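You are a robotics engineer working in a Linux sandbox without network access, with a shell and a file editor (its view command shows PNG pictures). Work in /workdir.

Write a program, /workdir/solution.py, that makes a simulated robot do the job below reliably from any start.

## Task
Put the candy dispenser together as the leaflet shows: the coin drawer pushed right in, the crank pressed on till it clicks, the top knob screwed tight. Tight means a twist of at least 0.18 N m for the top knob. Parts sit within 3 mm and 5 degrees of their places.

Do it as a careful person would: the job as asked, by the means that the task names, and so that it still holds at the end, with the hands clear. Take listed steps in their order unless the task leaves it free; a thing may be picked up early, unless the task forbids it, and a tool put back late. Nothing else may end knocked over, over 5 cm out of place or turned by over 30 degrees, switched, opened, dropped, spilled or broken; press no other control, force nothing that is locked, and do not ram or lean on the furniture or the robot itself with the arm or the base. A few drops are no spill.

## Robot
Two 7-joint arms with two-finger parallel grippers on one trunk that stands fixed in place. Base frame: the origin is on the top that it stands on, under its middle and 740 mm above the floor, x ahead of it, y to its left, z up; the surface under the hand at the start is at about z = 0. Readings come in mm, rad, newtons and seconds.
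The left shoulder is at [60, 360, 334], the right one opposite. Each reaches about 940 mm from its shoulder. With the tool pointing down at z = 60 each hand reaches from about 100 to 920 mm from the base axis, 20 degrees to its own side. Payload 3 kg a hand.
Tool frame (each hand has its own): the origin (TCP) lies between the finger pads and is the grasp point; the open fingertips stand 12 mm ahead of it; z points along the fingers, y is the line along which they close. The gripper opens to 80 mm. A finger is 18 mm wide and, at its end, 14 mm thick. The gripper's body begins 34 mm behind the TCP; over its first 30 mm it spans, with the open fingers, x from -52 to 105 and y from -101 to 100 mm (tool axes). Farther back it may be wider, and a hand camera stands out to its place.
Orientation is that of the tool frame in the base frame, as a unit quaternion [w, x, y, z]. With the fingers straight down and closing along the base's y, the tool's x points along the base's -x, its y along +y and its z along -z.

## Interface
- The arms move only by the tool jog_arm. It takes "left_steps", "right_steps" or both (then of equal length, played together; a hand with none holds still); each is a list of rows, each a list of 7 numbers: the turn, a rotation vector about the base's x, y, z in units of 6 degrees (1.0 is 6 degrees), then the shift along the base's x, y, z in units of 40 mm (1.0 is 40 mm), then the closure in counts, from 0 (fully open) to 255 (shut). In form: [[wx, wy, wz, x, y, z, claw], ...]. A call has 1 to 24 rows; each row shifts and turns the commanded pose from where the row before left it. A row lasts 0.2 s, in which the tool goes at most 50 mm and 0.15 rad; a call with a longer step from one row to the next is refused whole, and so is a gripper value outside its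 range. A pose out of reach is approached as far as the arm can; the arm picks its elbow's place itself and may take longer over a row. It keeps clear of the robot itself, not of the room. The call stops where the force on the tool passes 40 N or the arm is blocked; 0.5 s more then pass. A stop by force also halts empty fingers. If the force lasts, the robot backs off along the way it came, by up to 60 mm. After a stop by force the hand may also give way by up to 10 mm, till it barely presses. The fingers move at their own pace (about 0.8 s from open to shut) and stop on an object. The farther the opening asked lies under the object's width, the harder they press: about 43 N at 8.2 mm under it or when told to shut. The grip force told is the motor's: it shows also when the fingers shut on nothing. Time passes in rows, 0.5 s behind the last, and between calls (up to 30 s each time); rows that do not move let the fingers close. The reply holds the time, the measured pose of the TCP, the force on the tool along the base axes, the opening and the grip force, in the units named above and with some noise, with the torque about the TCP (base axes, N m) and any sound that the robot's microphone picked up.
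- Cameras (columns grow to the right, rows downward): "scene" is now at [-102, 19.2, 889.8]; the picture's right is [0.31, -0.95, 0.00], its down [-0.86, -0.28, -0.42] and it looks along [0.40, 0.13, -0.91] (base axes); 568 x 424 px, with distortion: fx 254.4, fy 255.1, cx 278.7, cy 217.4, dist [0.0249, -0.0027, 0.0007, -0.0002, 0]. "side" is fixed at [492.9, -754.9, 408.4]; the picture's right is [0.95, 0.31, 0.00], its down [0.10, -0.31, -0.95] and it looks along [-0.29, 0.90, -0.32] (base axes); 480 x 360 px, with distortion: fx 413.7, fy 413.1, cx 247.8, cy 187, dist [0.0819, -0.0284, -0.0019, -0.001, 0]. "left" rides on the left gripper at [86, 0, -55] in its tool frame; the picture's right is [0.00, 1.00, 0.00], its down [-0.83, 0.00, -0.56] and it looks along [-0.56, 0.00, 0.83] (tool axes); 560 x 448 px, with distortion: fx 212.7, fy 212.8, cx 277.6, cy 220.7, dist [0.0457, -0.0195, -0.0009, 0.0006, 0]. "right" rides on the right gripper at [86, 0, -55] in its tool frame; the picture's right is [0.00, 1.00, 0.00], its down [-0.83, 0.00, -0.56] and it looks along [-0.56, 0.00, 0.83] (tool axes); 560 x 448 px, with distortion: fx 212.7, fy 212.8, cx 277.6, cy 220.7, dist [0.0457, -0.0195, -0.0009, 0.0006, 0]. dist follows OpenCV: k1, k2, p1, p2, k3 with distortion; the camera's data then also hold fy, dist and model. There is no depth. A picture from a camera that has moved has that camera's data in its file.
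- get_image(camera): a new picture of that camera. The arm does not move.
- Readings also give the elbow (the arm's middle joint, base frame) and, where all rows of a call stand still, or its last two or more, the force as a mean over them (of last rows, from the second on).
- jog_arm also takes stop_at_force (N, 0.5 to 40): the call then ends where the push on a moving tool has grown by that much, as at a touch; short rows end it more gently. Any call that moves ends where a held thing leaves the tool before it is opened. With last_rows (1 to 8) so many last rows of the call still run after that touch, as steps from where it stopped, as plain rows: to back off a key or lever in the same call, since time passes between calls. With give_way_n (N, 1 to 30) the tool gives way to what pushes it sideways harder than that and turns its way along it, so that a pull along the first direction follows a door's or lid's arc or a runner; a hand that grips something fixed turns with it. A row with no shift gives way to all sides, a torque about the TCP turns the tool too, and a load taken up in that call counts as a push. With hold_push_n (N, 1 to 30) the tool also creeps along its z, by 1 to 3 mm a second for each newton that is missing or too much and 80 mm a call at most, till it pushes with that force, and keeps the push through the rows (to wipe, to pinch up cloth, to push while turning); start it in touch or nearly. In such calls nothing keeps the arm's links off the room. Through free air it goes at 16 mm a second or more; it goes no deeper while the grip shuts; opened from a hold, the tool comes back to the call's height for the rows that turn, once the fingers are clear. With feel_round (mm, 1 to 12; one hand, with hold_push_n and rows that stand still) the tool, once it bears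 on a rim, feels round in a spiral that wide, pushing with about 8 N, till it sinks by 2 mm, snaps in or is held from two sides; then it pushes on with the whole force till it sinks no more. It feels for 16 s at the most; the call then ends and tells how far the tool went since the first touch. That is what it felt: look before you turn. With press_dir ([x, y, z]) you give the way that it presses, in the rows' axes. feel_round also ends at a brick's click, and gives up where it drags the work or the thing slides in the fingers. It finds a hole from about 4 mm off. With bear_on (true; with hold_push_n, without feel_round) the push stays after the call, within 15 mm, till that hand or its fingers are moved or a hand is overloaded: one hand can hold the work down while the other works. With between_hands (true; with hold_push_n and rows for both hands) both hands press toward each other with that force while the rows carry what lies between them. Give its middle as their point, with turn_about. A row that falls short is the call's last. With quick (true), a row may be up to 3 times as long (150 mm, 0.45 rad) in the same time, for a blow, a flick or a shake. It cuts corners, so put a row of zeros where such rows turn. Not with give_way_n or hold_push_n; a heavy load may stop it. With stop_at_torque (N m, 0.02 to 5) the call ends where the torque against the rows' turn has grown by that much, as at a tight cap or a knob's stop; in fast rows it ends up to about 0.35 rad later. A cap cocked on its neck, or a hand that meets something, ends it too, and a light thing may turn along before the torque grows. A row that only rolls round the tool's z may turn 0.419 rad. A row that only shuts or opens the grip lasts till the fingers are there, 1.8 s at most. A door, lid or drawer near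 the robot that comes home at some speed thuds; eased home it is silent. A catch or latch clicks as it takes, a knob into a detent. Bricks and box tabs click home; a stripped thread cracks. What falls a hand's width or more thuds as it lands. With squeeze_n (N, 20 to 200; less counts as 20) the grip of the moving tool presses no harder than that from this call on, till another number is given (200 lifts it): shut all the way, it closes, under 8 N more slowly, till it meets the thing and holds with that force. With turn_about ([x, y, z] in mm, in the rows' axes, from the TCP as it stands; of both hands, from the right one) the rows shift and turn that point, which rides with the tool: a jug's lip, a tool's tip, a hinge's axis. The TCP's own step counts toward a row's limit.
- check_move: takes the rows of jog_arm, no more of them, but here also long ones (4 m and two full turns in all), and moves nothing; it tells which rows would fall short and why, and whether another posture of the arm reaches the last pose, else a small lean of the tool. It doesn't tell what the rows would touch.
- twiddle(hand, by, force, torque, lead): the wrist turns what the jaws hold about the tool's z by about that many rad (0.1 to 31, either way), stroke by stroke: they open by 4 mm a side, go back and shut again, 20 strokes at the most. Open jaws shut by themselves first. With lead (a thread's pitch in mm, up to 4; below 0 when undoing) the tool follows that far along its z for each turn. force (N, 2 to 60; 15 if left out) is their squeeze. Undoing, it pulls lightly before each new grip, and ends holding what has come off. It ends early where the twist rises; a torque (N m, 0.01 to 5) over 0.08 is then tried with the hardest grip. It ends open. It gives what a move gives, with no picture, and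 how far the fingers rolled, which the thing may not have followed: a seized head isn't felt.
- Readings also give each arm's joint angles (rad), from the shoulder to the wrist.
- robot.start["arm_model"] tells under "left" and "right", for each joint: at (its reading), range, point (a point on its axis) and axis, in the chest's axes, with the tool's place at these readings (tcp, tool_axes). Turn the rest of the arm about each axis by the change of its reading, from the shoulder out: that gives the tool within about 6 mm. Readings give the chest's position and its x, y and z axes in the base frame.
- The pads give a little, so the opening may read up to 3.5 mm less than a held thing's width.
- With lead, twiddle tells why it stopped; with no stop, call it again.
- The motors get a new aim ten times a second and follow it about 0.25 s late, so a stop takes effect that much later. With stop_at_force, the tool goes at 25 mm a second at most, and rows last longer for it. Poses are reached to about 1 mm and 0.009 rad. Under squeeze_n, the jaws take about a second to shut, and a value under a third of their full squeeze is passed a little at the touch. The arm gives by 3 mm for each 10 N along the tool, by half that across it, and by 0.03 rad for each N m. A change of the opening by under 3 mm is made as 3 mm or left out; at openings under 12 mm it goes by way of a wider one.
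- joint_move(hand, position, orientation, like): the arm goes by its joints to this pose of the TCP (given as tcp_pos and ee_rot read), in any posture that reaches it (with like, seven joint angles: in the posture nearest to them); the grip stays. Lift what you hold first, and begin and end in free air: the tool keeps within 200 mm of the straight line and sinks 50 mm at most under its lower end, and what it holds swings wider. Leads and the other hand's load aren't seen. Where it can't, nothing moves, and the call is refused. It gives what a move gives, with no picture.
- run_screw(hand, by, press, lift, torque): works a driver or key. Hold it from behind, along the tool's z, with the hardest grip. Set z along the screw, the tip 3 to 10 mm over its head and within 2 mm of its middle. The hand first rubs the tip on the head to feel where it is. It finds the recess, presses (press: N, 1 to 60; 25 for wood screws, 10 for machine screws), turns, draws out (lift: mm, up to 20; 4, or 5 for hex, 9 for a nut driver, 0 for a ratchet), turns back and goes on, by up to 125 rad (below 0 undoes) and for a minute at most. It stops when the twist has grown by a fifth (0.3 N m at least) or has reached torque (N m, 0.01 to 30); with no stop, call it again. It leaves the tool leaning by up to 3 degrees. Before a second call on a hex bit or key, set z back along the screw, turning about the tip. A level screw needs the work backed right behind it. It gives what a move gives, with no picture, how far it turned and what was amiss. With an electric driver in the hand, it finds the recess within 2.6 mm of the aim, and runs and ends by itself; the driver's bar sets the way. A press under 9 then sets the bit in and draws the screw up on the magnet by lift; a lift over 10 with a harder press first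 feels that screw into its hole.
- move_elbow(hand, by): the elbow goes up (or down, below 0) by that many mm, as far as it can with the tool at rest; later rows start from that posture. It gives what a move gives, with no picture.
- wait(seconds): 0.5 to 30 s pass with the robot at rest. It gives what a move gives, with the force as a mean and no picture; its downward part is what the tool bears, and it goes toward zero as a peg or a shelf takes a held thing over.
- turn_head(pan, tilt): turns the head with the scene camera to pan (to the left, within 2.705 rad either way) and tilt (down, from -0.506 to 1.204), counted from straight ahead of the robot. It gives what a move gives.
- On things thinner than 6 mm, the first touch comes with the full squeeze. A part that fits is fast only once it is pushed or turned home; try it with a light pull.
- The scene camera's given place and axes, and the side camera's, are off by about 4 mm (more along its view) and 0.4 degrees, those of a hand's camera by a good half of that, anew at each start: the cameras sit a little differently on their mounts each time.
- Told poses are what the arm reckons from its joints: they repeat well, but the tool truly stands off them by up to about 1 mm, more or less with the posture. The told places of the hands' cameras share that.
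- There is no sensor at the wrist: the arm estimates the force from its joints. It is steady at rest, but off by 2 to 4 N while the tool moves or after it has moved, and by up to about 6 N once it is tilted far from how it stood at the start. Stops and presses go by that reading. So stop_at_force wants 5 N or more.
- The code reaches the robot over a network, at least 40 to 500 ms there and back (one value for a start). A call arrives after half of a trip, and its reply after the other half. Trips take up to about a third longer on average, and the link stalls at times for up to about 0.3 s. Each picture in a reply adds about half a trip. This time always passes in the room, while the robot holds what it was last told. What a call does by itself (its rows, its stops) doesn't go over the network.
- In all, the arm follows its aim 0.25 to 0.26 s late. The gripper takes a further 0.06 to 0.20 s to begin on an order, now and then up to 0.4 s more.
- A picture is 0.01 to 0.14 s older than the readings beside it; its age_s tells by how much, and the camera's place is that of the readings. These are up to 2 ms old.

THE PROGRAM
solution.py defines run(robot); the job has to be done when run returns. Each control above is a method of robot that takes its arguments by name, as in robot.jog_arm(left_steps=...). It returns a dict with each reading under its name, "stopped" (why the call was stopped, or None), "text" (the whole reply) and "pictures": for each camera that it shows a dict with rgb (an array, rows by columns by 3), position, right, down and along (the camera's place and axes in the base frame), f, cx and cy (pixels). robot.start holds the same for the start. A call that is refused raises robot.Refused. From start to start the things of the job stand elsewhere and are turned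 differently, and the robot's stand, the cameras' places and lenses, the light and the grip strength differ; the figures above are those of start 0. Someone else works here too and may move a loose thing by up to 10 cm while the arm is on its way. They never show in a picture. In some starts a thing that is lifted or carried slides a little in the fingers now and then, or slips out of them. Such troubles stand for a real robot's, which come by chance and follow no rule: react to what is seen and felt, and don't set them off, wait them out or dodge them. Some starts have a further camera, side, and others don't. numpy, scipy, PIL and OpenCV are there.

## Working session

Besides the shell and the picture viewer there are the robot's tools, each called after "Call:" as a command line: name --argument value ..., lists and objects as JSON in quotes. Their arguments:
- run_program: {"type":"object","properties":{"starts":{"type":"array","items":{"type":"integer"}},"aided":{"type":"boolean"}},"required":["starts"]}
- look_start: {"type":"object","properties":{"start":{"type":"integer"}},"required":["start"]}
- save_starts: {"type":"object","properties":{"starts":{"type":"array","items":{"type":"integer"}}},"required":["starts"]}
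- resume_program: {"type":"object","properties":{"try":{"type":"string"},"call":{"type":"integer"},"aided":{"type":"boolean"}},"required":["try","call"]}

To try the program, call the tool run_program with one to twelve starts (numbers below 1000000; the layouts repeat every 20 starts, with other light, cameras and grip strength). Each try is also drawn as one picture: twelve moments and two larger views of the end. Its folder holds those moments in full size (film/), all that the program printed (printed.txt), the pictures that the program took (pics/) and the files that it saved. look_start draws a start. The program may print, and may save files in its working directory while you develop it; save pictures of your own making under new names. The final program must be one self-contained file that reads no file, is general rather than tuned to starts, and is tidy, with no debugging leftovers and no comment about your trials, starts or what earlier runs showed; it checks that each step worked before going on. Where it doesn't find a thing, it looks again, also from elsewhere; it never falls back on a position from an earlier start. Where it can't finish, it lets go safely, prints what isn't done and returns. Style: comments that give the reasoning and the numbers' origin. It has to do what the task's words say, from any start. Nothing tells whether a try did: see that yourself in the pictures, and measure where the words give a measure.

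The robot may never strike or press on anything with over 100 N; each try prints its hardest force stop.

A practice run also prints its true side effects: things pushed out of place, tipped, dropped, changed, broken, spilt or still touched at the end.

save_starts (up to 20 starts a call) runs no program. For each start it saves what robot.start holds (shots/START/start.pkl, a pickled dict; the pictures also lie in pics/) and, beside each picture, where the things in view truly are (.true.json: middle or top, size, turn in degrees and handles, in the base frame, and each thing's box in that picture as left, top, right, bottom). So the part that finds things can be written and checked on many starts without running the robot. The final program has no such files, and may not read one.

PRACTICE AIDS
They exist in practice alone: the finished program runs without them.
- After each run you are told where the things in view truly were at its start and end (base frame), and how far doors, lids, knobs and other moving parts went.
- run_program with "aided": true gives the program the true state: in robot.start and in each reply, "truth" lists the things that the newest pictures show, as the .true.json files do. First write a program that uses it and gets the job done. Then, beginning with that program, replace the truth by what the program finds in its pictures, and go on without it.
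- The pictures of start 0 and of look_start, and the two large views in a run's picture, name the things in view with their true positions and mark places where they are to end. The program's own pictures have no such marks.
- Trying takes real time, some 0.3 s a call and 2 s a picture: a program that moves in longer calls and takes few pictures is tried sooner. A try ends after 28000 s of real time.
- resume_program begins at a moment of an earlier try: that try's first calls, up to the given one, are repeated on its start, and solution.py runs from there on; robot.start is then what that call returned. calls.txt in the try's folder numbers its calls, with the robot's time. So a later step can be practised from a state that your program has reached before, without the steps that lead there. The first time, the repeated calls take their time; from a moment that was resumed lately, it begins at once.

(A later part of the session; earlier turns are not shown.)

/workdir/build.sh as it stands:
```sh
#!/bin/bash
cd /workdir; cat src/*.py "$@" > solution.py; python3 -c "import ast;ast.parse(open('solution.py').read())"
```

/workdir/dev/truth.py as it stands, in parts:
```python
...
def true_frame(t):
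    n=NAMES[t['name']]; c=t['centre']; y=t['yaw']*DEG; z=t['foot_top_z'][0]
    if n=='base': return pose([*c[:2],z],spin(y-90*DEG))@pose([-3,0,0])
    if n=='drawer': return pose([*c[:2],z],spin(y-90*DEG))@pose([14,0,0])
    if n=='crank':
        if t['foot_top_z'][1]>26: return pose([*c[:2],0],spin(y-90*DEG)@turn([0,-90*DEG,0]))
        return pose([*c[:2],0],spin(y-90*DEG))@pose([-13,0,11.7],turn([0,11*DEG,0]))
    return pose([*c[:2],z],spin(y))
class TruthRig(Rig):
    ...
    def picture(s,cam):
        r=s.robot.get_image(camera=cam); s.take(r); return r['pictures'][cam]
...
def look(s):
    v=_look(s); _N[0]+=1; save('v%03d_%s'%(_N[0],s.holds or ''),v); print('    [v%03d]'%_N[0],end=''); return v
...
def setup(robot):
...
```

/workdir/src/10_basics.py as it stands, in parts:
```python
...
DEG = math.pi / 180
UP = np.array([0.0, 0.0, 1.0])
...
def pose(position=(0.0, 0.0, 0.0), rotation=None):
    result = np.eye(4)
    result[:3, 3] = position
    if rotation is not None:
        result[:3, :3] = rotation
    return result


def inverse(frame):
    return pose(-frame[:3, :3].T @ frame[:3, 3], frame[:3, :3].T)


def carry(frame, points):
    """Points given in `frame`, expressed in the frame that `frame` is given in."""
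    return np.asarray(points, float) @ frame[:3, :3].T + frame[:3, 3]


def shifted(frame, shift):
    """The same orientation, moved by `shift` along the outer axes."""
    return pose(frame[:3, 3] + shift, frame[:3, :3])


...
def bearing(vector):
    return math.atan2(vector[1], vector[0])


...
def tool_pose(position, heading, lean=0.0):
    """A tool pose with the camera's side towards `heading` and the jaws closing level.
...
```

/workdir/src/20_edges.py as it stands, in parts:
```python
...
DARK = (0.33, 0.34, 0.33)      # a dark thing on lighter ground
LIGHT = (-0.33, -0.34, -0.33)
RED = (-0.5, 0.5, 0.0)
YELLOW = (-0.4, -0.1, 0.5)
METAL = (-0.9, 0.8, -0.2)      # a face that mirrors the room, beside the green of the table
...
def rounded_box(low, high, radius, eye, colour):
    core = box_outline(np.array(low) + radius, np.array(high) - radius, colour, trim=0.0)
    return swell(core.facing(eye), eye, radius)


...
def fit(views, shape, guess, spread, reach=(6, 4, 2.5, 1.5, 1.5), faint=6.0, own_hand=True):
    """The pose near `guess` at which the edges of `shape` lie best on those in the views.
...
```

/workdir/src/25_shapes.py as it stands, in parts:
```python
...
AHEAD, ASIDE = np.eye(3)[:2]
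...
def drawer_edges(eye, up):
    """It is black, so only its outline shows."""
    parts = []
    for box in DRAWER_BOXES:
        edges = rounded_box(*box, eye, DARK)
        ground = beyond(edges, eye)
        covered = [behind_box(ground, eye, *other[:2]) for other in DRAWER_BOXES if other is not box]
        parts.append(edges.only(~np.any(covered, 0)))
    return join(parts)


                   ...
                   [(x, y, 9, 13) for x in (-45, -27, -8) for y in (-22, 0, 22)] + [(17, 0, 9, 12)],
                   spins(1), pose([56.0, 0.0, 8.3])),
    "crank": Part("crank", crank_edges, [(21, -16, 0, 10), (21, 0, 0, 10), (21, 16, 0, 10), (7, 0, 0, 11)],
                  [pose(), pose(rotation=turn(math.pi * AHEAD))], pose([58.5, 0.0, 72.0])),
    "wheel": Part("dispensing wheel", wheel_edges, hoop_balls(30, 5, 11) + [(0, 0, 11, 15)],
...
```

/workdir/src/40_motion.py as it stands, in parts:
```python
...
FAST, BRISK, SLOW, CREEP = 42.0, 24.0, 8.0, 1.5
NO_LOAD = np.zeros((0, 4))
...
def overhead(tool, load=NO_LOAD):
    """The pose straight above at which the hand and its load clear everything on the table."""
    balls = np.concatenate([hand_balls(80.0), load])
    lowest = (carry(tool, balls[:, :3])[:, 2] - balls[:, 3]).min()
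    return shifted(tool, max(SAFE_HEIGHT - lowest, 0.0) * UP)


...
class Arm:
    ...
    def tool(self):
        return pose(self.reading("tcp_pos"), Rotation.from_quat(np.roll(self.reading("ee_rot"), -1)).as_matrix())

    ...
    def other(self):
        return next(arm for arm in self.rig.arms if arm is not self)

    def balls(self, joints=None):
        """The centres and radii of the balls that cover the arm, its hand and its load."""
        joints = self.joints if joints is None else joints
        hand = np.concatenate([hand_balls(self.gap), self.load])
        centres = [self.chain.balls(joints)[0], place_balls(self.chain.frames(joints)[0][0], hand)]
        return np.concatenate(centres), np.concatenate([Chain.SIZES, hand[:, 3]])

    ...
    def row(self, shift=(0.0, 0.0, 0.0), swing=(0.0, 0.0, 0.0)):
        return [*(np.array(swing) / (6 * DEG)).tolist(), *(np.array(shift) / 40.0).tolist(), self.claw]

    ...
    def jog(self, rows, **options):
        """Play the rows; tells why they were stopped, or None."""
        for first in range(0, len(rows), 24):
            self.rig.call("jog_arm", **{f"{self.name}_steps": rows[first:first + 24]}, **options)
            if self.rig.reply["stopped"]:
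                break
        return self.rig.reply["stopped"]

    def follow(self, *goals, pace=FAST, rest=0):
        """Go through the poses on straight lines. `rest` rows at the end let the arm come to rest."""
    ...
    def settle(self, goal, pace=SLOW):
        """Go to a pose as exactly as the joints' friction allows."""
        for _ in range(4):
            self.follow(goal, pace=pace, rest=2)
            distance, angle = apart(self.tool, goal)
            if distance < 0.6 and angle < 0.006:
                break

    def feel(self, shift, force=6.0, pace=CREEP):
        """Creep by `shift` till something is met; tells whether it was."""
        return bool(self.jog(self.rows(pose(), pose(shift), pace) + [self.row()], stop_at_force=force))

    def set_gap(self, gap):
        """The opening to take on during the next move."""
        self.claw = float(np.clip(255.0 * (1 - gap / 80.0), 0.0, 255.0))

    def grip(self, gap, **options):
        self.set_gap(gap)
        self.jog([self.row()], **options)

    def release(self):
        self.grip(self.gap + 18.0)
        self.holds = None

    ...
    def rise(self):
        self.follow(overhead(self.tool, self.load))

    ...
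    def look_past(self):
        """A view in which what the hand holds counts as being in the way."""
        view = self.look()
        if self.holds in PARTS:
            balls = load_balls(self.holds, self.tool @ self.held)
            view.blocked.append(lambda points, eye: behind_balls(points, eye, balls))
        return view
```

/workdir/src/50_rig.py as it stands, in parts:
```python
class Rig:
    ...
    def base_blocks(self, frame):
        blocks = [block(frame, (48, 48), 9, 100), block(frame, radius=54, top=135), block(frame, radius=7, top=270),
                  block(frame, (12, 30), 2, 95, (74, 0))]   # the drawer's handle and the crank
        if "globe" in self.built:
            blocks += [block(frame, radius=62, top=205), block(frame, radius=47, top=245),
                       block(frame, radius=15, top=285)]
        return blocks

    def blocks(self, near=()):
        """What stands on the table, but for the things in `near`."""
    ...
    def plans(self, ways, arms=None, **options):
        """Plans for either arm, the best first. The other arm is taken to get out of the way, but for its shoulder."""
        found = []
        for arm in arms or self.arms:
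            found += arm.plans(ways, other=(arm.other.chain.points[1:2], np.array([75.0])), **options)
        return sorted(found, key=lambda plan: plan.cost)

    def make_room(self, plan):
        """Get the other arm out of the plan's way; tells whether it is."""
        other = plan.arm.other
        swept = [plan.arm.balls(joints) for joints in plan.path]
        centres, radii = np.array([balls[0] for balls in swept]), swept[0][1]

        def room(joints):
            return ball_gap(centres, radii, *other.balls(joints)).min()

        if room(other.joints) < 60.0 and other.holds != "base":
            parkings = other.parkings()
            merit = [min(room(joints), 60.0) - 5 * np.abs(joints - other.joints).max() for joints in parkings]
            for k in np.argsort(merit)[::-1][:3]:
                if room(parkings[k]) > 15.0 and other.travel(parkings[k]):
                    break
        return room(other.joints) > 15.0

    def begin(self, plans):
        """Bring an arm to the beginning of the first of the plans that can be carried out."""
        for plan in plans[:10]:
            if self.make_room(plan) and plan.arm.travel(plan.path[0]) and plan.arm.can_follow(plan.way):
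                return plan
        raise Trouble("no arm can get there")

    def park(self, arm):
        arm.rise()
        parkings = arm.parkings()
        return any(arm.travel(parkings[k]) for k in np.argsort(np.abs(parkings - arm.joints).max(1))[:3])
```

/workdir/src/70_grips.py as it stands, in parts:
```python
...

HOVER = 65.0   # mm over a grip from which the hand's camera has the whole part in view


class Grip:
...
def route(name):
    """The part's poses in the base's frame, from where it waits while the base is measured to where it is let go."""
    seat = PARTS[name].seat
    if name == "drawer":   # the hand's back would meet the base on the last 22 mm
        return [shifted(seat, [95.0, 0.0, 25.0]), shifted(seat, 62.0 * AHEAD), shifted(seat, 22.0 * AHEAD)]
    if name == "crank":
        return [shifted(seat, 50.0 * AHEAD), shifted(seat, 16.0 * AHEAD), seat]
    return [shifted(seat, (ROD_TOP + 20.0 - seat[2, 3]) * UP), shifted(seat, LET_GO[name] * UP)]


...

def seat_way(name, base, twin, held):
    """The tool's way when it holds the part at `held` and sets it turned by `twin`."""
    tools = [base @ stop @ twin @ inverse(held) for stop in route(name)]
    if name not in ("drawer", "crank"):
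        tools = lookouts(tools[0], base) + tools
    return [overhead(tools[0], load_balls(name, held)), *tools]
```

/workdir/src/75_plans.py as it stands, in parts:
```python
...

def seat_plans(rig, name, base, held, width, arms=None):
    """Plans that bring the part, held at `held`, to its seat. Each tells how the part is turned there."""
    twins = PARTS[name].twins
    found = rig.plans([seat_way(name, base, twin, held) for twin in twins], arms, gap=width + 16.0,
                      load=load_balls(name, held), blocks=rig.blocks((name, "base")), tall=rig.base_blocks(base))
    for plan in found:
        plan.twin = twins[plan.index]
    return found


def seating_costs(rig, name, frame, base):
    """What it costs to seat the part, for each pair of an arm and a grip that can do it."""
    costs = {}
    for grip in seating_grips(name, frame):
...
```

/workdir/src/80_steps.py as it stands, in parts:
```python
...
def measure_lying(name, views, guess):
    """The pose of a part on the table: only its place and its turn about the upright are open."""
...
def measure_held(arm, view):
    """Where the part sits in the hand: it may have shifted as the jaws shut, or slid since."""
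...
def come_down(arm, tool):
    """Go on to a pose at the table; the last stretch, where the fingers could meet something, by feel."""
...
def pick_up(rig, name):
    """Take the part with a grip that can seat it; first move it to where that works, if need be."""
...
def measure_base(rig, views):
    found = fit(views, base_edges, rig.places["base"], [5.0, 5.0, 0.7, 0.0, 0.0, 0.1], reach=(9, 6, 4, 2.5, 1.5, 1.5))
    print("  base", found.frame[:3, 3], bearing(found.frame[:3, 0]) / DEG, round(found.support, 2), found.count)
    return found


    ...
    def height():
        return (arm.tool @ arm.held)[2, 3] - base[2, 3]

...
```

View /workdir/pics/m.png

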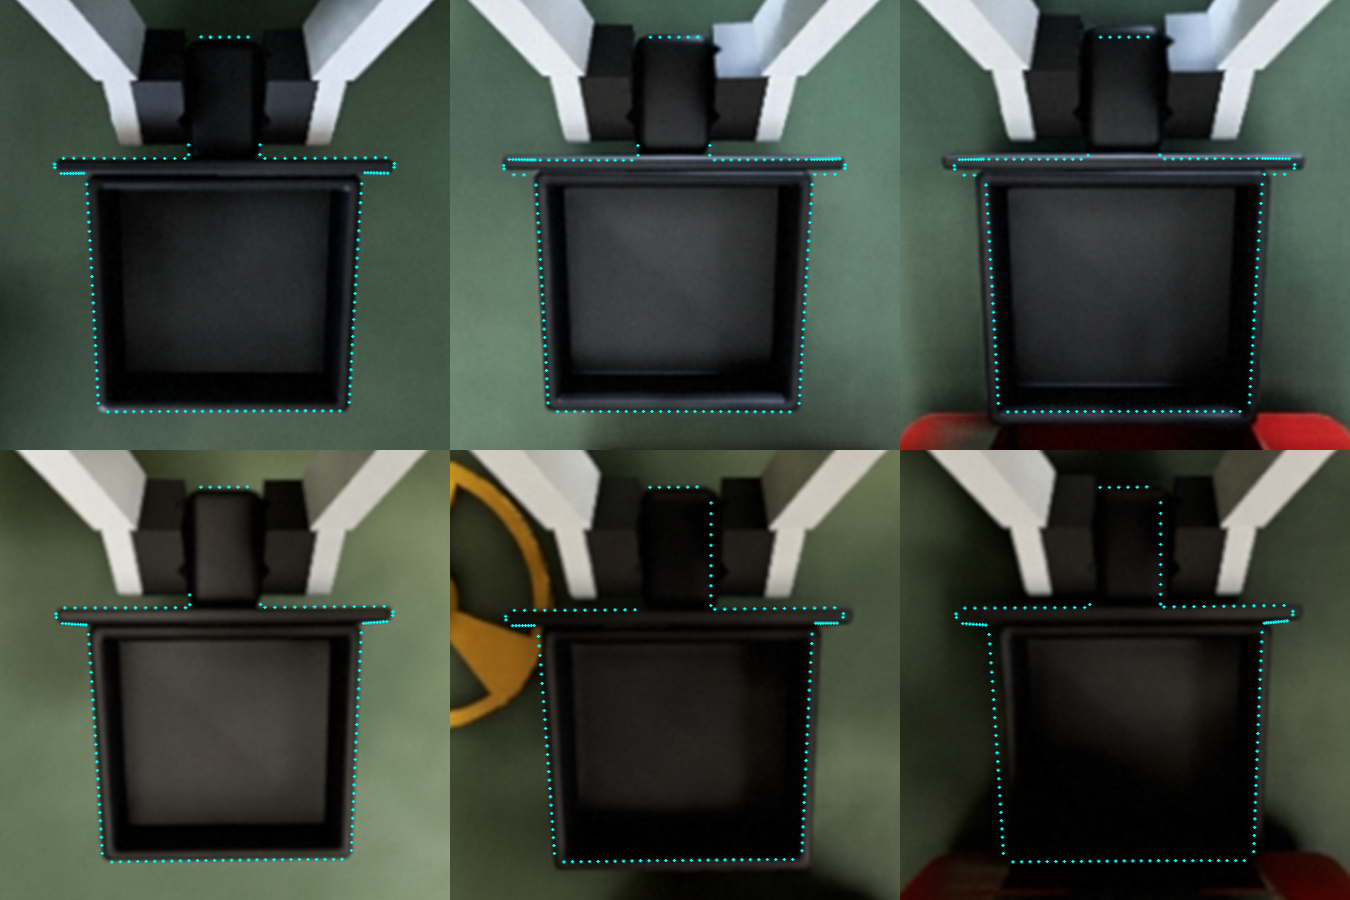

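```bash
cd /workdir && python3 - <<'E'
import re
def sub(f,a,b,c=1):
    s=open(f).read(); assert a in s,(f,a); open(f,'w').write(s.replace(a,b,c))
sub('src/20_edges.py','RED = (-0.5, 0.5, 0.0)\n','BLACK = (-0.5, 1.3, -0.5)      # black plastic on the green table, and not its own glossy rims\nRED = (-0.5, 0.5, 0.0)\n')
sub('src/25_shapes.py','edges = rounded_box(*box, eye, DARK)','edges = rounded_box(*box, eye, BLACK)')
sub('src/25_shapes.py','pose([56.0, 0.0, 8.3])','pose([56.4, 0.0, 9.0])')
sub('src/25_shapes.py','pose([58.5, 0.0, 72.0])','pose([58.0, 0.0, 72.0])')
sub('src/70_grips.py','''        return [shifted(seat, [95.0, 0.0, 25.0]), shifted(seat, 62.0 * AHEAD), shifted(seat, 22.0 * AHEAD)]''',
'''        return [shifted(seat, [66.0, 0.0, 35.0]), shifted(seat, [66.0, 0.0, -seat[2, 3]]),
                shifted(seat, 60.0 * AHEAD), shifted(seat, 22.0 * AHEAD)]''')
sub('src/70_grips.py','''def seat_way(''','''def rod_tools(base, leans):
    """Tool poses on the rod. At this height its end stays 12 mm short of the hand's body."""
    return [tool_pose(carry(base, 246.0 * UP), heading * DEG, lean * DEG)
            for heading in range(0, 360, 30) for lean in leans]


def seat_way(''')
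sub('src/75_plans.py','''def seat_plans(''','''def holding_plans(rig, work, base):
    """Plans for the other arm to take the rod while the arm of `work` is on the last stretch of its way."""
    swept = [work.arm.balls(joints) for joints in work.path[-3:]]
    worker = tuple(np.concatenate(column) for column in zip(*swept))
    ways = [[overhead(tool @ pose(-60.0 * UP)), tool @ pose(-60.0 * UP), tool] for tool in rod_tools(base, (-25, 0, 30))]
    return work.arm.other.plans(ways, ROD_OPENING, NO_LOAD, rig.blocks(("base", "crank")), worker, rig.base_blocks(base))


def seat_plans(''')
sub('src/75_plans.py','''        plan.twin = twins[plan.index]
    return found''','''        plan.twin = twins[plan.index]
    if name == "crank":
        found = [plan for arm in rig.arms for plan in [plan for plan in found if plan.arm is arm][:3]]
        for plan in found:
            plan.cost += min((hold.cost for hold in holding_plans(rig, plan, base)), default=math.inf)
        found = sorted((plan for plan in found if plan.cost < math.inf), key=lambda plan: plan.cost)
    return found''')
sub('src/70_grips.py','''HOVER = 65.0   # mm over a grip from which the hand's camera has the whole part in view
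''','''HOVER = 65.0   # mm over a grip from which the hand's camera has the whole part in view
ROD_OPENING = 44.0
''')
sub('src/50_rig.py','and other.holds != "base":','and other.holds is None:')
E
cat > src/85_front.py <<'E'


# ---------------------------------------------------------------------------
# The drawer and the crank
# ---------------------------------------------------------------------------

def insert_drawer(rig, arm):
    plan = rig.begin(seat_plans(rig, "drawer", rig.places["base"], arm.held, arm.gap, [arm]))
    arm.follow(plan.way[0])
    arm.follow(plan.way[1], pace=BRISK, rest=2)
    base = rig.places["base"] = measure_base(rig, [arm.look_past()]).frame
    base[2, 3] = 0.0
    # The slot leaves a millimetre. Gripped anew on the table before it, the drawer is level and at a known height.
    _, doorstep, before, deep = (base @ stop for stop in route("drawer"))
    come_down(arm, shifted(doorstep @ inverse(arm.held), 0.7 * UP))
    arm.grip(30.0)
    view = arm.look()
    found = measure_lying("drawer", [view], doorstep)
    print("  doorstep", (inverse(doorstep) @ found.frame)[:3, 3], found.support)
    rep(rig, arm, "doorstep")
    base = rig.places["base"] = measure_base(rig, [arm.look_past()]).frame
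    base[2, 3] = 0.0
    _, doorstep, before, deep = (base @ stop for stop in route("drawer"))
    arm.grip(0.0)
    arm.held[:3, 3] += arm.tool[:3, :3].T @ (UP * -(arm.tool @ arm.held)[2, 3])
    inward = -base[:3, 0]
    arm.follow(shifted(doorstep, 9.7 * UP) @ inverse(arm.held), pace=SLOW / 2)
    arm.settle(shifted(before, 0.7 * UP) @ inverse(arm.held))
    rep(rig, arm, "before")
    met = arm.feel(12.0 * inward, pace=1.0)
    rep(rig, arm, f"in {met}")
    met = arm.feel((deep @ inverse(arm.held) - arm.tool)[:3, 3], force=8.0, pace=2.5)
    rep(rig, arm, f"deep {met}")
    arm.release()
    rig.built.append("drawer")
    arm.follow(shifted(arm.tool, -30.0 * inward), pace=SLOW)
    arm.grip(0.0)
    lean = abs(math.asin(arm.tool[2, 0]))
    home = 56.4 + 26.6 + 12.3 * math.sin(lean) + 9.0 * math.cos(lean)
    left = carry(inverse(base), arm.tool[:3, 3])[0] - home
    met = arm.feel((left + 3.0) * inward, force=5.0, pace=1.5)
    rep(rig, arm, f"pushed {met} {home}")
    arm.follow(shifted(arm.tool, -30.0 * inward), pace=SLOW, rest=2)
    view = arm.look()
    base = rig.places["base"] = measure_base(rig, [view]).frame
    arm.rise()


def hold_base(rig, work):
    plan = rig.begin(holding_plans(rig, work, rig.places["base"]))
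    arm, (above, hover, tool) = plan.arm, plan.way
    print(" holder", arm.name, "lean", round(math.asin(tool[2, 0]) / DEG), plan.cost)
    arm.set_gap(ROD_OPENING)
    arm.follow(above)
    arm.follow(hover, pace=BRISK, rest=2)
    rod = fit([arm.look()], rod_edges, rig.places["base"], [1.5, 1.5, 0.0, 0.0, 0.0, 0.0], reach=(6, 4, 2.5, 1.5))
    shift = (rod.frame - rig.places["base"])[:3, 3]
    print("  rod", shift, rod.support)
    arm.follow(shifted(tool, shift), pace=SLOW, rest=2)
    arm.grip(0.0)
    arm.holds = "base"
    rep(rig, work.arm, f"gripped {arm.gap} {arm.force} {arm.tool[:3, 3]}")
    arm.jog([arm.row()] * 8, hold_push_n=25.0, press_dir=[0.0, 0.0, -1.0], bear_on=True)
    print(rig.reply["text"][:600])
    rep(rig, work.arm, f"pressed {arm.gap} {arm.force} {arm.tool[:3, 3]}")
    return plan


def press_crank(rig, arm):
    plan = rig.begin(seat_plans(rig, "crank", rig.places["base"], arm.held, arm.gap, [arm]))
    arm.follow(plan.way[0])
    arm.follow(plan.way[1], pace=BRISK, rest=2)
    rig.places["base"] = measure_base(rig, [arm.look_past()]).frame
    hold = hold_base(rig, plan)
    base = rig.places["base"] = measure_base(rig, [arm.look_past()]).frame
    base[2, 3] = 0.0
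    measure_held(arm, arm.look())
    inward = -base[:3, 0]
    arm.settle(base @ route("crank")[1] @ plan.twin @ inverse(arm.held))
    rep(rig, arm, "before")
    rig.clicked = False
    met = arm.feel(18.0 * inward, force=8.0, pace=1.0)
    rep(rig, arm, f"on {met} {rig.clicked}")
    for force in (14.0, 22.0, 30.0):
        met = arm.feel(12.0 * inward, force=force, pace=0.7)
        rep(rig, arm, f"push {force} {met} {rig.clicked} {hold.arm.force}")
    arm.release()
    rig.built.append("crank")
    arm.follow(shifted(arm.tool, -35.0 * inward), pace=SLOW, rest=2)
    arm.look()
    hold.arm.grip(ROD_OPENING)
    rep(rig, arm, f"let go {hold.arm.force} {hold.arm.tool[:3, 3]}")
    hold.arm.holds = None
    hold.arm.follow(hold.way[1], pace=SLOW)
    hold.arm.follow(hold.way[0])
    rig.park(hold.arm)
    arm.rise()
    rep(rig, arm, "end")
E
cat > dev/e12.py <<'E'
def rep(g,arm,tag):
    g.picture('scene'); T=g.T; b=true_frame(T['base'])
    s=''
    for n in ('drawer','crank'):
        t=T[n]; c=carry(inverse(b),t['centre'])
        if np.hypot(*c[:2])<150: s+=' %s %s %s'%(n,c,np.round(t['foot_top_z'],1))
    print('  ',tag,'F',arm.force,'base',b[:3,3],round(bearing(b[:3,0])/DEG,1),s, 'own',(inverse(g.places['base'])@arm.tool@arm.held)[:3,3] if arm.holds else carry(inverse(g.places['base']),arm.tool[:3,3]))
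def run(robot):
    g=setup(robot)
    insert_drawer(g,pick_up(g,'drawer'))
    press_crank(g,pick_up(g,'crank'))
E
./build.sh dev/truth.py dev/e12.py; OMP_NUM_THREADS=1 python3 dev/t1.py 3 6 11 18
```

```text
3 dra fL2.6(590,510) | cra FAIL | whe L2.2 | gua fL0.4(590,510) | gas L0.6 | glo R0.2 | rin R0.8 | dom fL0.4(470,270) | kno fL0.2(470,210) 43.8
6 dra L3.5 | cra fL3.1(560,150) | whe L0.8 | gua R0.2 | gas L0.2 | glo R0.1 | rin L1.0 | dom L1.5 | kno L2.2 38.9
11 dra R5.4 | cra fL7.6(260,0) | whe R1.0 | gua L0.6 | gas R0.2 | glo R0.8 | rin R0.4 | dom fL1.3(500,270) | kno fL0.5(470,150) 34.6
18 dra fL2.5(590,450) | cra L3.5 | whe R0.6 | gua L0.3 | gas R0.2 | glo R0.2 | rin L0.2 | dom L3.0 | kno L0.6 20.8
```

Call:
run_program --starts '[18,6]' --aided true

```text
start 18: the program ran to its end; ended at 216 s after 131 calls; force stops 0; side effects: none; picture: runs/023_start18/film.png
truly, at the start (base frame, mm): candy dispenser base middle [371.0, 12.0, 134.0], turned 161.0 degrees; dispensing wheel middle [180.0, 212.0, 11.0], turned 23.0 degrees; guard plate middle [358.0, -271.0, 9.0], turned -139.0 degrees; globe gasket middle [190.0, 91.0, 5.0], turned -9.0 degrees; dispenser globe middle [370.0, 320.0, 53.0], turned 154.0 degrees; top ring middle [237.0, -116.0, 6.0], turned -84.0 degrees; dispenser dome middle [342.0, 528.0, 14.0], turned 153.0 degrees; coin drawer middle [190.0, 444.0, 11.0], turned -159.0 degrees; dispenser crank middle [391.0, -425.0, 9.0], turned -104.0 degrees; top knob middle [103.0, -187.0, 13.0], turned -70.0 degrees; leaflet middle [583.0, -245.0, 133.0], turned -89.0 degrees
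truly, at the end (base frame, mm): candy dispenser base middle [366.0, 0.0, 134.0], turned 154.0 degrees; dispensing wheel middle [180.0, 212.0, 11.0], turned 23.0 degrees; guard plate middle [358.0, -271.0, 9.0], turned -139.0 degrees; globe gasket middle [190.0, 91.0, 5.0], turned -9.0 degrees; dispenser globe middle [370.0, 320.0, 53.0], turned 154.0 degrees; top ring middle [237.0, -116.0, 6.0], turned -84.0 degrees; dispenser dome middle [342.0, 528.0, 14.0], turned 153.0 degrees; coin drawer middle [386.0, 43.0, 20.0], turned 156.0 degrees; dispenser crank middle [397.0, 63.0, 72.0], turned 154.0 degrees; top knob middle [103.0, -187.0, 13.0], turned -70.0 degrees; leaflet middle [583.0, -245.0, 133.0], turned -89.0 degrees
 [-0.29, -0.495, 0.798, -0.181]
left_wrist_force: [0.1, 1.6, 0.6]
left_mean force: [0.13, 1.64, 0.54]
left_moment: [-0.1, 0.04, 0.15]
left_finger_gap: 45.3
left_grip_force: 34.2
left_joint angles: [0.585, 0.295, -0.162, 2.468, 1.162, 0.831, 0.527]
left_elbow: [208.9, 276.9, 613.1]
right_tcp_pos: [364.9, -2.4, 246.5]
right_ee_rot: [-0.154, 0.691, -0.69, -0.153]
right_wrist_force: [-4.6, -5.9, 25.1]
right_mean force: [-4.07, -5.68, 23.33]
right_still pressing with: 25
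right_moment: [-0.24, 0.33, -0.08]
right_finger_gap: 5.9
right_grip_f
   pressed 5.9 [-4.6 -5.9 25.1] [364.9  -2.4 246.5] F [0.1 1.6 0.6] base [364.68  -1.7    0.  ] 64.0  drawer [50.42  0.87 20.  ] [ 9. 31.] crank [123.3   -0.29  72.  ] [63. 81.] own [108.67   1.    71.63]
    [v013]  base [364.68  -2.34   0.4 ] 63.61293516714263 0.43 348
    [v014]  in hand crank [ 0.7   0.81 -0.11] [-0.09  0.36 -0.13] 0.57 56 45.3
   before F [ 0.4 -0.8  0.8] base [364.68  -1.7    0.  ] 64.0  drawer [50.42  0.87 20.  ] [ 9. 31.] crank [88.87 -0.4  73.  ] [63. 82.] own [74.19  0.41 72.23]
   on False False F [1.5 4.7 0.8] base [364.68  -1.7    0.  ] 64.0  drawer [50.42  0.87 20.  ] [ 9. 31.] crank [74.55 -0.71 72.  ] [63. 82.] own [59.44 -0.01 72.  ]
   > stopped in row 12 (left hand): the force on the tool changed by as much as was asked; the commanded pose now lies on the row's line, as far along as the tool got
   push 14.0 True False [-4.3 -5.3 24.8] F [0.7 2.9 0.5] base [364.68  -1.7    0.  ] 64.0  drawer [50.42  0.87 20.  ] [ 9. 31.] crank [74.55 -0.71 72.  ] [63. 82.] own [59.62 -0.14 71.99]
   > heard: snap
   > stopped in row 19 (left hand): the force on the tool changed by as much as was asked; the commanded pose now lies on the row's line, as far along as the tool got
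   push 22.0 True False [-4.3 -5.5 24.5] F [ 1.2  1.4 -0.5] base [364.68  -1.7    0.  ] 64.0  drawer [50.42  0.87 20.  ] [ 9. 31.] crank [73.21 -0.25 72.  ] [63. 81.] own [58.35 -0.07 71.64]
   push 30.0 False False [-4.  -5.4 24.8] F [ 9.1 24.  -0.7] base [364.68  -1.7    0.  ] 64.0  drawer [50.42  0.87 20.  ] [ 9. 31.] crank [73.21 -0.25 72.  ] [63. 81.] own [58.21 -0.19 71.45]
    [v015]   let go [0.4 0.3 1.9] [364.9  -2.6 236. ] F [0.1 0.8 0.1] base [364.68  -2.7    0.  ] 64.0  drawer [50.42  0.87 20.  ] [ 9. 31.] crank [73.21 -0.25 72.  ] [63. 81.] own [101.16   0.27  80.7 ]
   end F [0.6 1.2 1.9] base [364.68  -2.7    0.  ] 64.0  drawer [50.42  0.87 20.  ] [ 9. 31.] crank [73.21 -0.25 72.  ] [63. 81.] own [101.39   0.72 332.4 ]

start 6: the program ran to its end; ended at 229 s after 137 calls; force stops 0; side effects: none; picture: runs/023_start6/film.png
truly, at the start (base frame, mm): candy dispenser base middle [330.0, -2.0, 134.0], turned 1.0 degrees; dispensing wheel middle [141.0, -73.0, 11.0], turned 64.0 degrees; guard plate middle [298.0, -438.0, 9.0], turned 171.0 degrees; globe gasket middle [384.0, -301.0, 5.0], turned -19.0 degrees; dispenser globe middle [199.0, 156.0, 53.0], turned 155.0 degrees; top ring middle [476.0, 19.0, 6.0], turned 19.0 degrees; dispenser dome middle [418.0, 368.0, 14.0], turned -49.0 degrees; coin drawer middle [198.0, 449.0, 11.0], turned -158.0 degrees; dispenser crank middle [226.0, -242.0, 9.0], turned 22.0 degrees; top knob middle [230.0, -135.0, 13.0], turned -139.0 degrees; leaflet middle [566.0, -272.0, 133.0], turned -88.0 degrees
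truly, at the end (base frame, mm): candy dispenser base middle [330.0, 2.0, 134.0], turned 0.0 degrees; dispensing wheel middle [141.0, -73.0, 11.0], turned 64.0 degrees; guard plate middle [298.0, -438.0, 9.0], turned 171.0 degrees; globe gasket middle [384.0, -301.0, 5.0], turned -19.0 degrees; dispenser globe middle [199.0, 156.0, 53.0], turned 155.0 degrees; top ring middle [476.0, 19.0, 6.0], turned 19.0 degrees; dispenser dome middle [418.0, 368.0, 14.0], turned -49.0 degrees; coin drawer middle [330.0, -46.0, 20.0], turned 0.0 degrees; dispenser crank middle [330.0, -67.0, 72.0], turned 0.0 degrees; top knob middle [230.0, -135.0, 13.0], turned -139.0 degrees; leaflet middle [566.0, -272.0, 133.0], turned -88.0 degrees
left_mean force: [0.28, 1.79, 21.78]
left_still pressing with: 25
left_moment: [-0.18, 0.17, 0.08]
left_finger_gap: 6.1
left_grip_force: 34.9
left_joint angles: [-0.086, -0.463, 0.995, 2.648, 1.14, 0.712, -1.527]
left_elbow: [-34.8, 282.0, 637.1]
right_tcp_pos: [332.2, -125.1, 79.9]
right_ee_rot: [-0.242, 0.66, 0.67, 0.24]
right_wrist_force: [0.3, -3.6, -0.8]
right_mean force: [0.29, -3.61, -0.74]
right_moment: [0.25, 0.13, 0.16]
right_finger_gap: 45.4
right_grip_force:
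   pressed 6.1 [-0.1  2.  23.7] [328.9   0.8 245.8] F [ 0.3 -3.6 -0.8] base [329.   1.   0.] -90.0  drawer [50.  0. 20.] [ 9. 31.] crank [122.   3.  72.] [63. 81.] own [107.66   0.31  71.82]
    [v013]  base [329.13   1.38   0.13] -89.79434140033597 0.56 340
    [v014]  in hand crank [0.34 0.91 0.61] [-0.11 -0.42  0.11] 0.6 56 45.4
   before F [ 0.3 -4.1 -2.4] base [329.   1.   0.] -90.0  drawer [50.  0. 20.] [ 9. 31.] crank [89.  0. 72.] [63. 81.] own [74.12 -0.46 72.23]
   > stopped in row 19 (right hand): the force on the tool changed by as much as was asked; the commanded pose now lies on the row's line, as far along as the tool got
   on True False F [ 1.  -6.   0.2] base [329.   1.   0.] -90.0  drawer [50.  0. 20.] [ 9. 31.] crank [74.  1. 72.] [63. 81.] own [59.32 -0.03 72.24]
   > stopped in row 10 (right hand): the force on the tool changed by as much as was asked; the commanded pose now lies on the row's line, as far along as the tool got
   push 14.0 True False [ 0.1 -1.1 26.1] F [ 0.8 -4.2 -0.1] base [329.   1.   0.] -90.0  drawer [50.  0. 20.] [ 9. 31.] crank [74.  1. 72.] [63. 81.] own [59.39  0.01 71.97]
   > heard: snap
   > stopped in row 16 (right hand): the force on the tool changed by as much as was asked; the commanded pose now lies on the row's line, as far along as the tool got
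   push 22.0 True False [ 0.  -0.5 19.7] F [-2.3 -3.5 -3.4] base [329.   1.   0.] -90.0  drawer [50.  0. 20.] [ 9. 31.] crank [73.  0. 72.] [63. 81.] own [58.21 -0.14 71.82]
   push 30.0 False False [-1.5  4.5 24.6] F [ -1.8 -24.2   1.1] base [329.95   3.     0.  ] -89.0  drawer [49.99 -0.82 20.  ] [ 9. 31.] crank [72.99 -1.22 72.  ] [63. 81.] own [54.06  0.87 71.62]
    [v015]   let go [-3.4  5.6 18.6] [327.7   2.8 231.7] F [-0.4 -1.6 -1.1] base [330.   5.   0.] -90.0  drawer [51.  0. 20.] [ 9. 31.] crank [72.  0. 72.] [63. 81.] own [98.78  0.12 80.5 ]
   end F [-1.  -3.  -1.2] base [330.   5.   0.] -90.0  drawer [51.  0. 20.] [ 9. 31.] crank [72.  0. 72.] [63. 81.] own [ 99.88  -0.49 331.5 ]
```

```bash
cd /workdir && for r in 023_start18 023_start6; do grep -v '^left_\|^right_' runs/$r/printed.txt | cut -c1-250 | head -42; echo; done
```

```text
mount 0.9645569432520887
mount 1.0
['base', 'crank', 'dome', 'drawer', 'gasket', 'globe', 'guard', 'knob', 'leaflet', 'ring', 'wheel']
    [v001] take drawer left lean 51 [186.17 455.68   0.  ] (1.820694301903583, 0.0018081864991061035) 0.7 168
  gap 16.1 [-0.2  1.2  3.2] 33.8
    [v002]  in hand drawer [-2.51 -0.07  1.02] [ 0.04 -0.39  0.02] 0.89 122 16.1
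    [v003] take drawer left lean -20 [590.94 447.81   0.  ] (2.3944000640181047, 0.005898924756549031) 0.72 152
  gap 15.2 [-1.2 -0.8  0.7] 34.0
    [v004]  in hand drawer [-0.11 -0.04  0.15] [ 0.68 -0.19 -0.15] 0.81 48 15.2
    [v005]  base [369.94   9.34   0.  ] 71.12182430028469 0.32 69
    [v006]  doorstep [ 5.08 -2.53 -0.  ] 0.035327454676122805
   doorstep F [-1.1 -0.2  1.6] base [370.02   9.16   0.  ] 71.0  drawer [109.57   0.73  11.  ] [ 0. 22.] own [122.53  -0.54   1.87]
    [v007]  base [372.23   8.79   0.08] 68.40436331382905 0.08 39
   before F [ 0.4 -0.1  1. ] base [370.02   9.16   0.  ] 71.0  drawer [103.63  -6.6   20.  ] [ 9. 32.] own [116.29   0.2    9.28]
   > stopped in row 9 (left hand): the force on the tool changed by as much as was asked; the commanded pose now lies on the row's line, as far along as the tool got
   in True F [1.1 1.2 2. ] base [370.02   9.16   0.  ] 71.0  drawer [98.25 -6.33 21.  ] [ 9. 32.] own [110.98   0.38   9.52]
   deep False F [-0.3  1.   1. ] base [364.68  -1.7    0.  ] 64.0  drawer [78.61  2.38 20.  ] [ 9. 32.] own [90.98  3.3   9.03]
   pushed False 95.65971617242192 F [ 0.  -0.3  0.1] base [364.68  -1.7    0.  ] 64.0  drawer [50.85 -0.02 20.  ] [ 9. 31.] own [104.06   3.12  27.6 ]
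    [v008]  base [364.92  -2.04   0.01] 63.67620192608742 0.25 28
    [v009] take crank left lean 51 [ 406.31 -429.     11.7 ] (2.8262275061471915, 0.008951139733225687) 0.73 60
  gap 45.3 [0.1 1.1 0.6] 34.3
    [v010]  in hand crank [ 0.07 -0.72 -0.5 ] [ 0.09  0.36 -0.29] 0.58 56 45.3
REFUSED it found no way there; nothing moved
    [v011]  base [364.56  -2.33   0.2 ] 63.26870402672341 0.42 348
 holder right lean -25 0.2931441017535489
    [v012]  rod [ 0.5  0.1 -0. ] 0.9931190561013121
   gripped 5.9 [ 1.7 -1.1  1. ] [364.9  -2.5 246.5] F [0.1 1.7 0.6] base [364.68  -1.7    0.  ] 64.0  drawer [50.42  0.87 20.  ] [ 9. 31.] crank [123.3   -0.29  72.  ] [63. 81.] own [108.58   1.02  71.53]
clock: 179.4
   pressed 5.9 [-4.6 -5.9 25.1] [364.9  -2.4 246.5] F [0.1 1.6 0.6] base [364.68  -1.7    0.  ] 64.0  drawer [50.42  0.87 20.  ] [ 9. 31.] crank [123.3   -0.29  72.  ] [63. 81.] own [108.67   1.    71.63]
    [v013]  base [364.68  -2.34   0.4 ] 63.61293516714263 0.43 348
    [v014]  in hand crank [ 0.7   0.81 -0.11] [-0.09  0.36 -0.13] 0.57 56 45.3
   before F [ 0.4 -0.8  0.8] base [364.68  -1.7    0.  ] 64.0  drawer [50.42  0.87 20.  ] [ 9. 31.] crank [88.87 -0.4  73.  ] [63. 82.] own [74.19  0.41 72.23]
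   on False False F [1.5 4.7 0.8] base [364.68  -1.7    0.  ] 64.0  drawer [50.42  0.87 20.  ] [ 9. 31.] crank [74.55 -0.71 72.  ] [63. 82.] own [59.44 -0.01 72.  ]
   > stopped in row 12 (left hand): the force on the tool changed by as much as was asked; the commanded pose now lies on the row's line, as far along as the tool got
   push 14.0 True False [-4.3 -5.3 24.8] F [0.7 2.9 0.5] base [364.68  -1.7    0.  ] 64.0  drawer [50.42  0.87 20.  ] [ 9. 31.] crank [74.55 -0.71 72.  ] [63. 82.] own [59.62 -0.14 71.99]
   > heard: snap
   > stopped in row 19 (left hand): the force on the tool changed by as much as was asked; the commanded pose now lies on the row's line, as far along as the tool got
   push 22.0 True False [-4.3 -5.5 24.5] F [ 1.2  1.4 -0.5] base [364.68  -1.7    0.  ] 64.0  drawer [50.42  0.87 20.  ] [ 9. 31.] crank [73.21 -0.25 72.  ] [63. 81.] own [58.35 -0.07 71.64]
   push 30.0 False False [-4.  -5.4 24.8] F [ 9.1 24.  -0.7] base [364.68  -1.7    0.  ] 64.0  drawer [50.42  0.87 20.  ] [ 9. 31.] crank [73.21 -0.25 72.  ] [63. 81.] own [58.21 -0.19 71.45]
    [v015]   let go [0.4 0.3 1.9] [364.9  -2.6 236. ] F [0.1 0.8 0.1] base [364.68  -2.7    0.  ] 64.0  drawer [50.42  0.87 20.  ] [ 9. 31.] crank [73.21 -0.25 72.  ] [63. 81.] own [101.16   0.27  80.7 ]
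   end F [0.6 1.2 1.9] base [364.68  -2.7    0.  ] 64.0  drawer [50.42  0.87 20.  ] [ 9. 31.] crank [73.21 -0.25 72.  ] [63. 81.] own [101.39   0.72 332.4 ]

mount 0.8987216542705242
mount 0.6943965104673329
['base', 'crank', 'dome', 'drawer', 'gasket', 'globe', 'guard', 'knob', 'leaflet', 'ring', 'wheel']
    [v001] take drawer left lean 45 [193.51 460.6    0.  ] (1.5659524472023685, 0.009879881517693524) 0.67 170
  gap 16.0 [ 0.6 -0.1 -1.2] 35.5
    [v002]  in hand drawer [0.1  0.09 0.78] [-0.64 -0.59 -0.25] 0.86 136 16.0
REFUSED it found no way there; nothing moved
REFUSED it found no way there; nothing moved
REFUSED it found no way there; nothing moved
    [v003]  base [330.14   1.37   0.5 ] -89.2633608018322 0.69 218
    [v004]  doorstep [-0.24  0.33  0.  ] 0.4692483606029925
   doorstep F [ 0.9  0.1 -2.1] base [329.95   1.     0.  ] -89.0  drawer [108.02   0.17  11.  ] [ 0. 22.] own [123.22   0.14   1.67]
    [v005]  base [330.15   1.43   0.64] -89.2130319820549 0.76 192
   before F [ 0.1 -0.7 -3. ] base [329.95   1.     0.  ] -89.0  drawer [102.02   0.27  21.  ] [ 9. 32.] own [116.41  -0.17   9.37]
   in False F [ 0.  -0.8 -3.8] base [329.95   1.     0.  ] -89.0  drawer [91.   -0.54 21.  ] [10. 32.] own [105.11  -0.11   9.57]
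   deep False F [ 1.3 -1.5 -1.7] base [329.95   1.     0.  ] -89.0  drawer [64.01 -0.06 20.  ] [ 9. 31.] own [79.07  0.16  9.  ]
   > stopped in row 16 (left hand): the force on the tool changed by as much as was asked; the commanded pose now lies on the row's line, as far along as the tool got
   pushed True 98.04644030704165 F [ 0.4 -0.8 -1.9] base [329.95   1.     0.  ] -89.0  drawer [50.01  0.18 20.  ] [ 9. 31.] own [107.04   0.18  27.8 ]
    [v006]  base [330.14   1.48   0.55] -89.16762452532134 0.6 216
    [v007] take crank left lean -14 [ 221.09 -229.1    11.7 ] (0.8918078815725287, 0.0031923221413745614) 0.72 61
  gap 15.4 [ 1.2 -0.3 -1. ] 35.1
    [v008]  in hand crank [ 0.55 -0.3  -0.76] [-0.03  0.41 -0.36] 0.37 61 15.4
    [v009] take crank right lean 51 [558.31 151.64  11.7 ] (2.541184578655298, 0.02698650761567593) 0.5 60
  gap 45.4 [ 2.7 -0.3  2.6] 33.8
    [v010]  in hand crank [ 0.53 -0.5   0.09] [-0.    0.08  0.36] 0.38 56 45.4
    [v011]  base [330.05   1.89   0.19] -89.15830847250649 0.57 339
 holder left lean -25 0.29865131026637654
    [v012]  rod [-2.97  0.08  0.  ] 0.7441727595057642
   gripped 6.1 [ 4.  -2.1 -2.3] [327.8   1.  245.7] F [ 0.3 -3.6 -0.7] base [329.   1.   0.] -90.0  drawer [50.  0. 20.] [ 9. 31.] crank [122.   3.  72.] [63. 81.] own [107.66   0.31  71.72]
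clock: 194.2
   pressed 6.1 [-0.1  2.  23.7] [328.9   0.8 245.8] F [ 0.3 -3.6 -0.8] base [329.   1.   0.] -90.0  drawer [50.  0. 20.] [ 9. 31.] crank [122.   3.  72.] [63. 81.] own [107.66   0.31  71.82]
    [v013]  base [329.13   1.38   0.13] -89.79434140033597 0.56 340
    [v014]  in hand crank [0.34 0.91 0.61] [-0.11 -0.42  0.11] 0.6 56 45.4
   before F [ 0.3 -4.1 -2.4] base [329.   1.   0.] -90.0  drawer [50.  0. 20.] [ 9. 31.] crank [89.  0. 72.] [63. 81.] own [74.12 -0.46 72.23]
   > stopped in row 19 (right hand): the force on the tool changed by as much as was asked; the commanded pose now lies on the row's line, as far along as the tool got
   on True False F [ 1.  -6.   0.2] base [329.   1.   0.] -90.0  drawer [50.  0. 20.] [ 9. 31.] crank [74.  1. 72.] [63. 81.] own [59.32 -0.03 72.24]
   > stopped in row 10 (right hand): the force on the tool changed by as much as was asked; the commanded pose now lies on the row's line, as far along as the tool got
   push 14.0 True False [ 0.1 -1.1 26.1] F [ 0.8 -4.2 -0.1] base [329.   1.   0.] -90.0  drawer [50.  0. 20.] [ 9. 31.] crank [74.  1. 72.] [63. 81.] own [59.39  0.01 71.97]
   > heard: snap
   > stopped in row 16 (right hand): the force on the tool changed by as much as was asked; the commanded pose now lies on the row's line, as far along as the tool got
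   push 22.0 True False [ 0.  -0.5 19.7] F [-2.3 -3.5 -3.4] base [329.   1.   0.] -90.0  drawer [50.  0. 20.] [ 9. 31.] crank [73.  0. 72.] [63. 81.] own [58.21 -0.14 71.82]
   push 30.0 False False [-1.5  4.5 24.6] F [ -1.8 -24.2   1.1] base [329.95   3.     0.  ] -89.0  drawer [49.99 -0.82 20.  ] [ 9. 31.] crank [72.99 -1.22 72.  ] [63. 81.] own [54.06  0.87 71.62]
```

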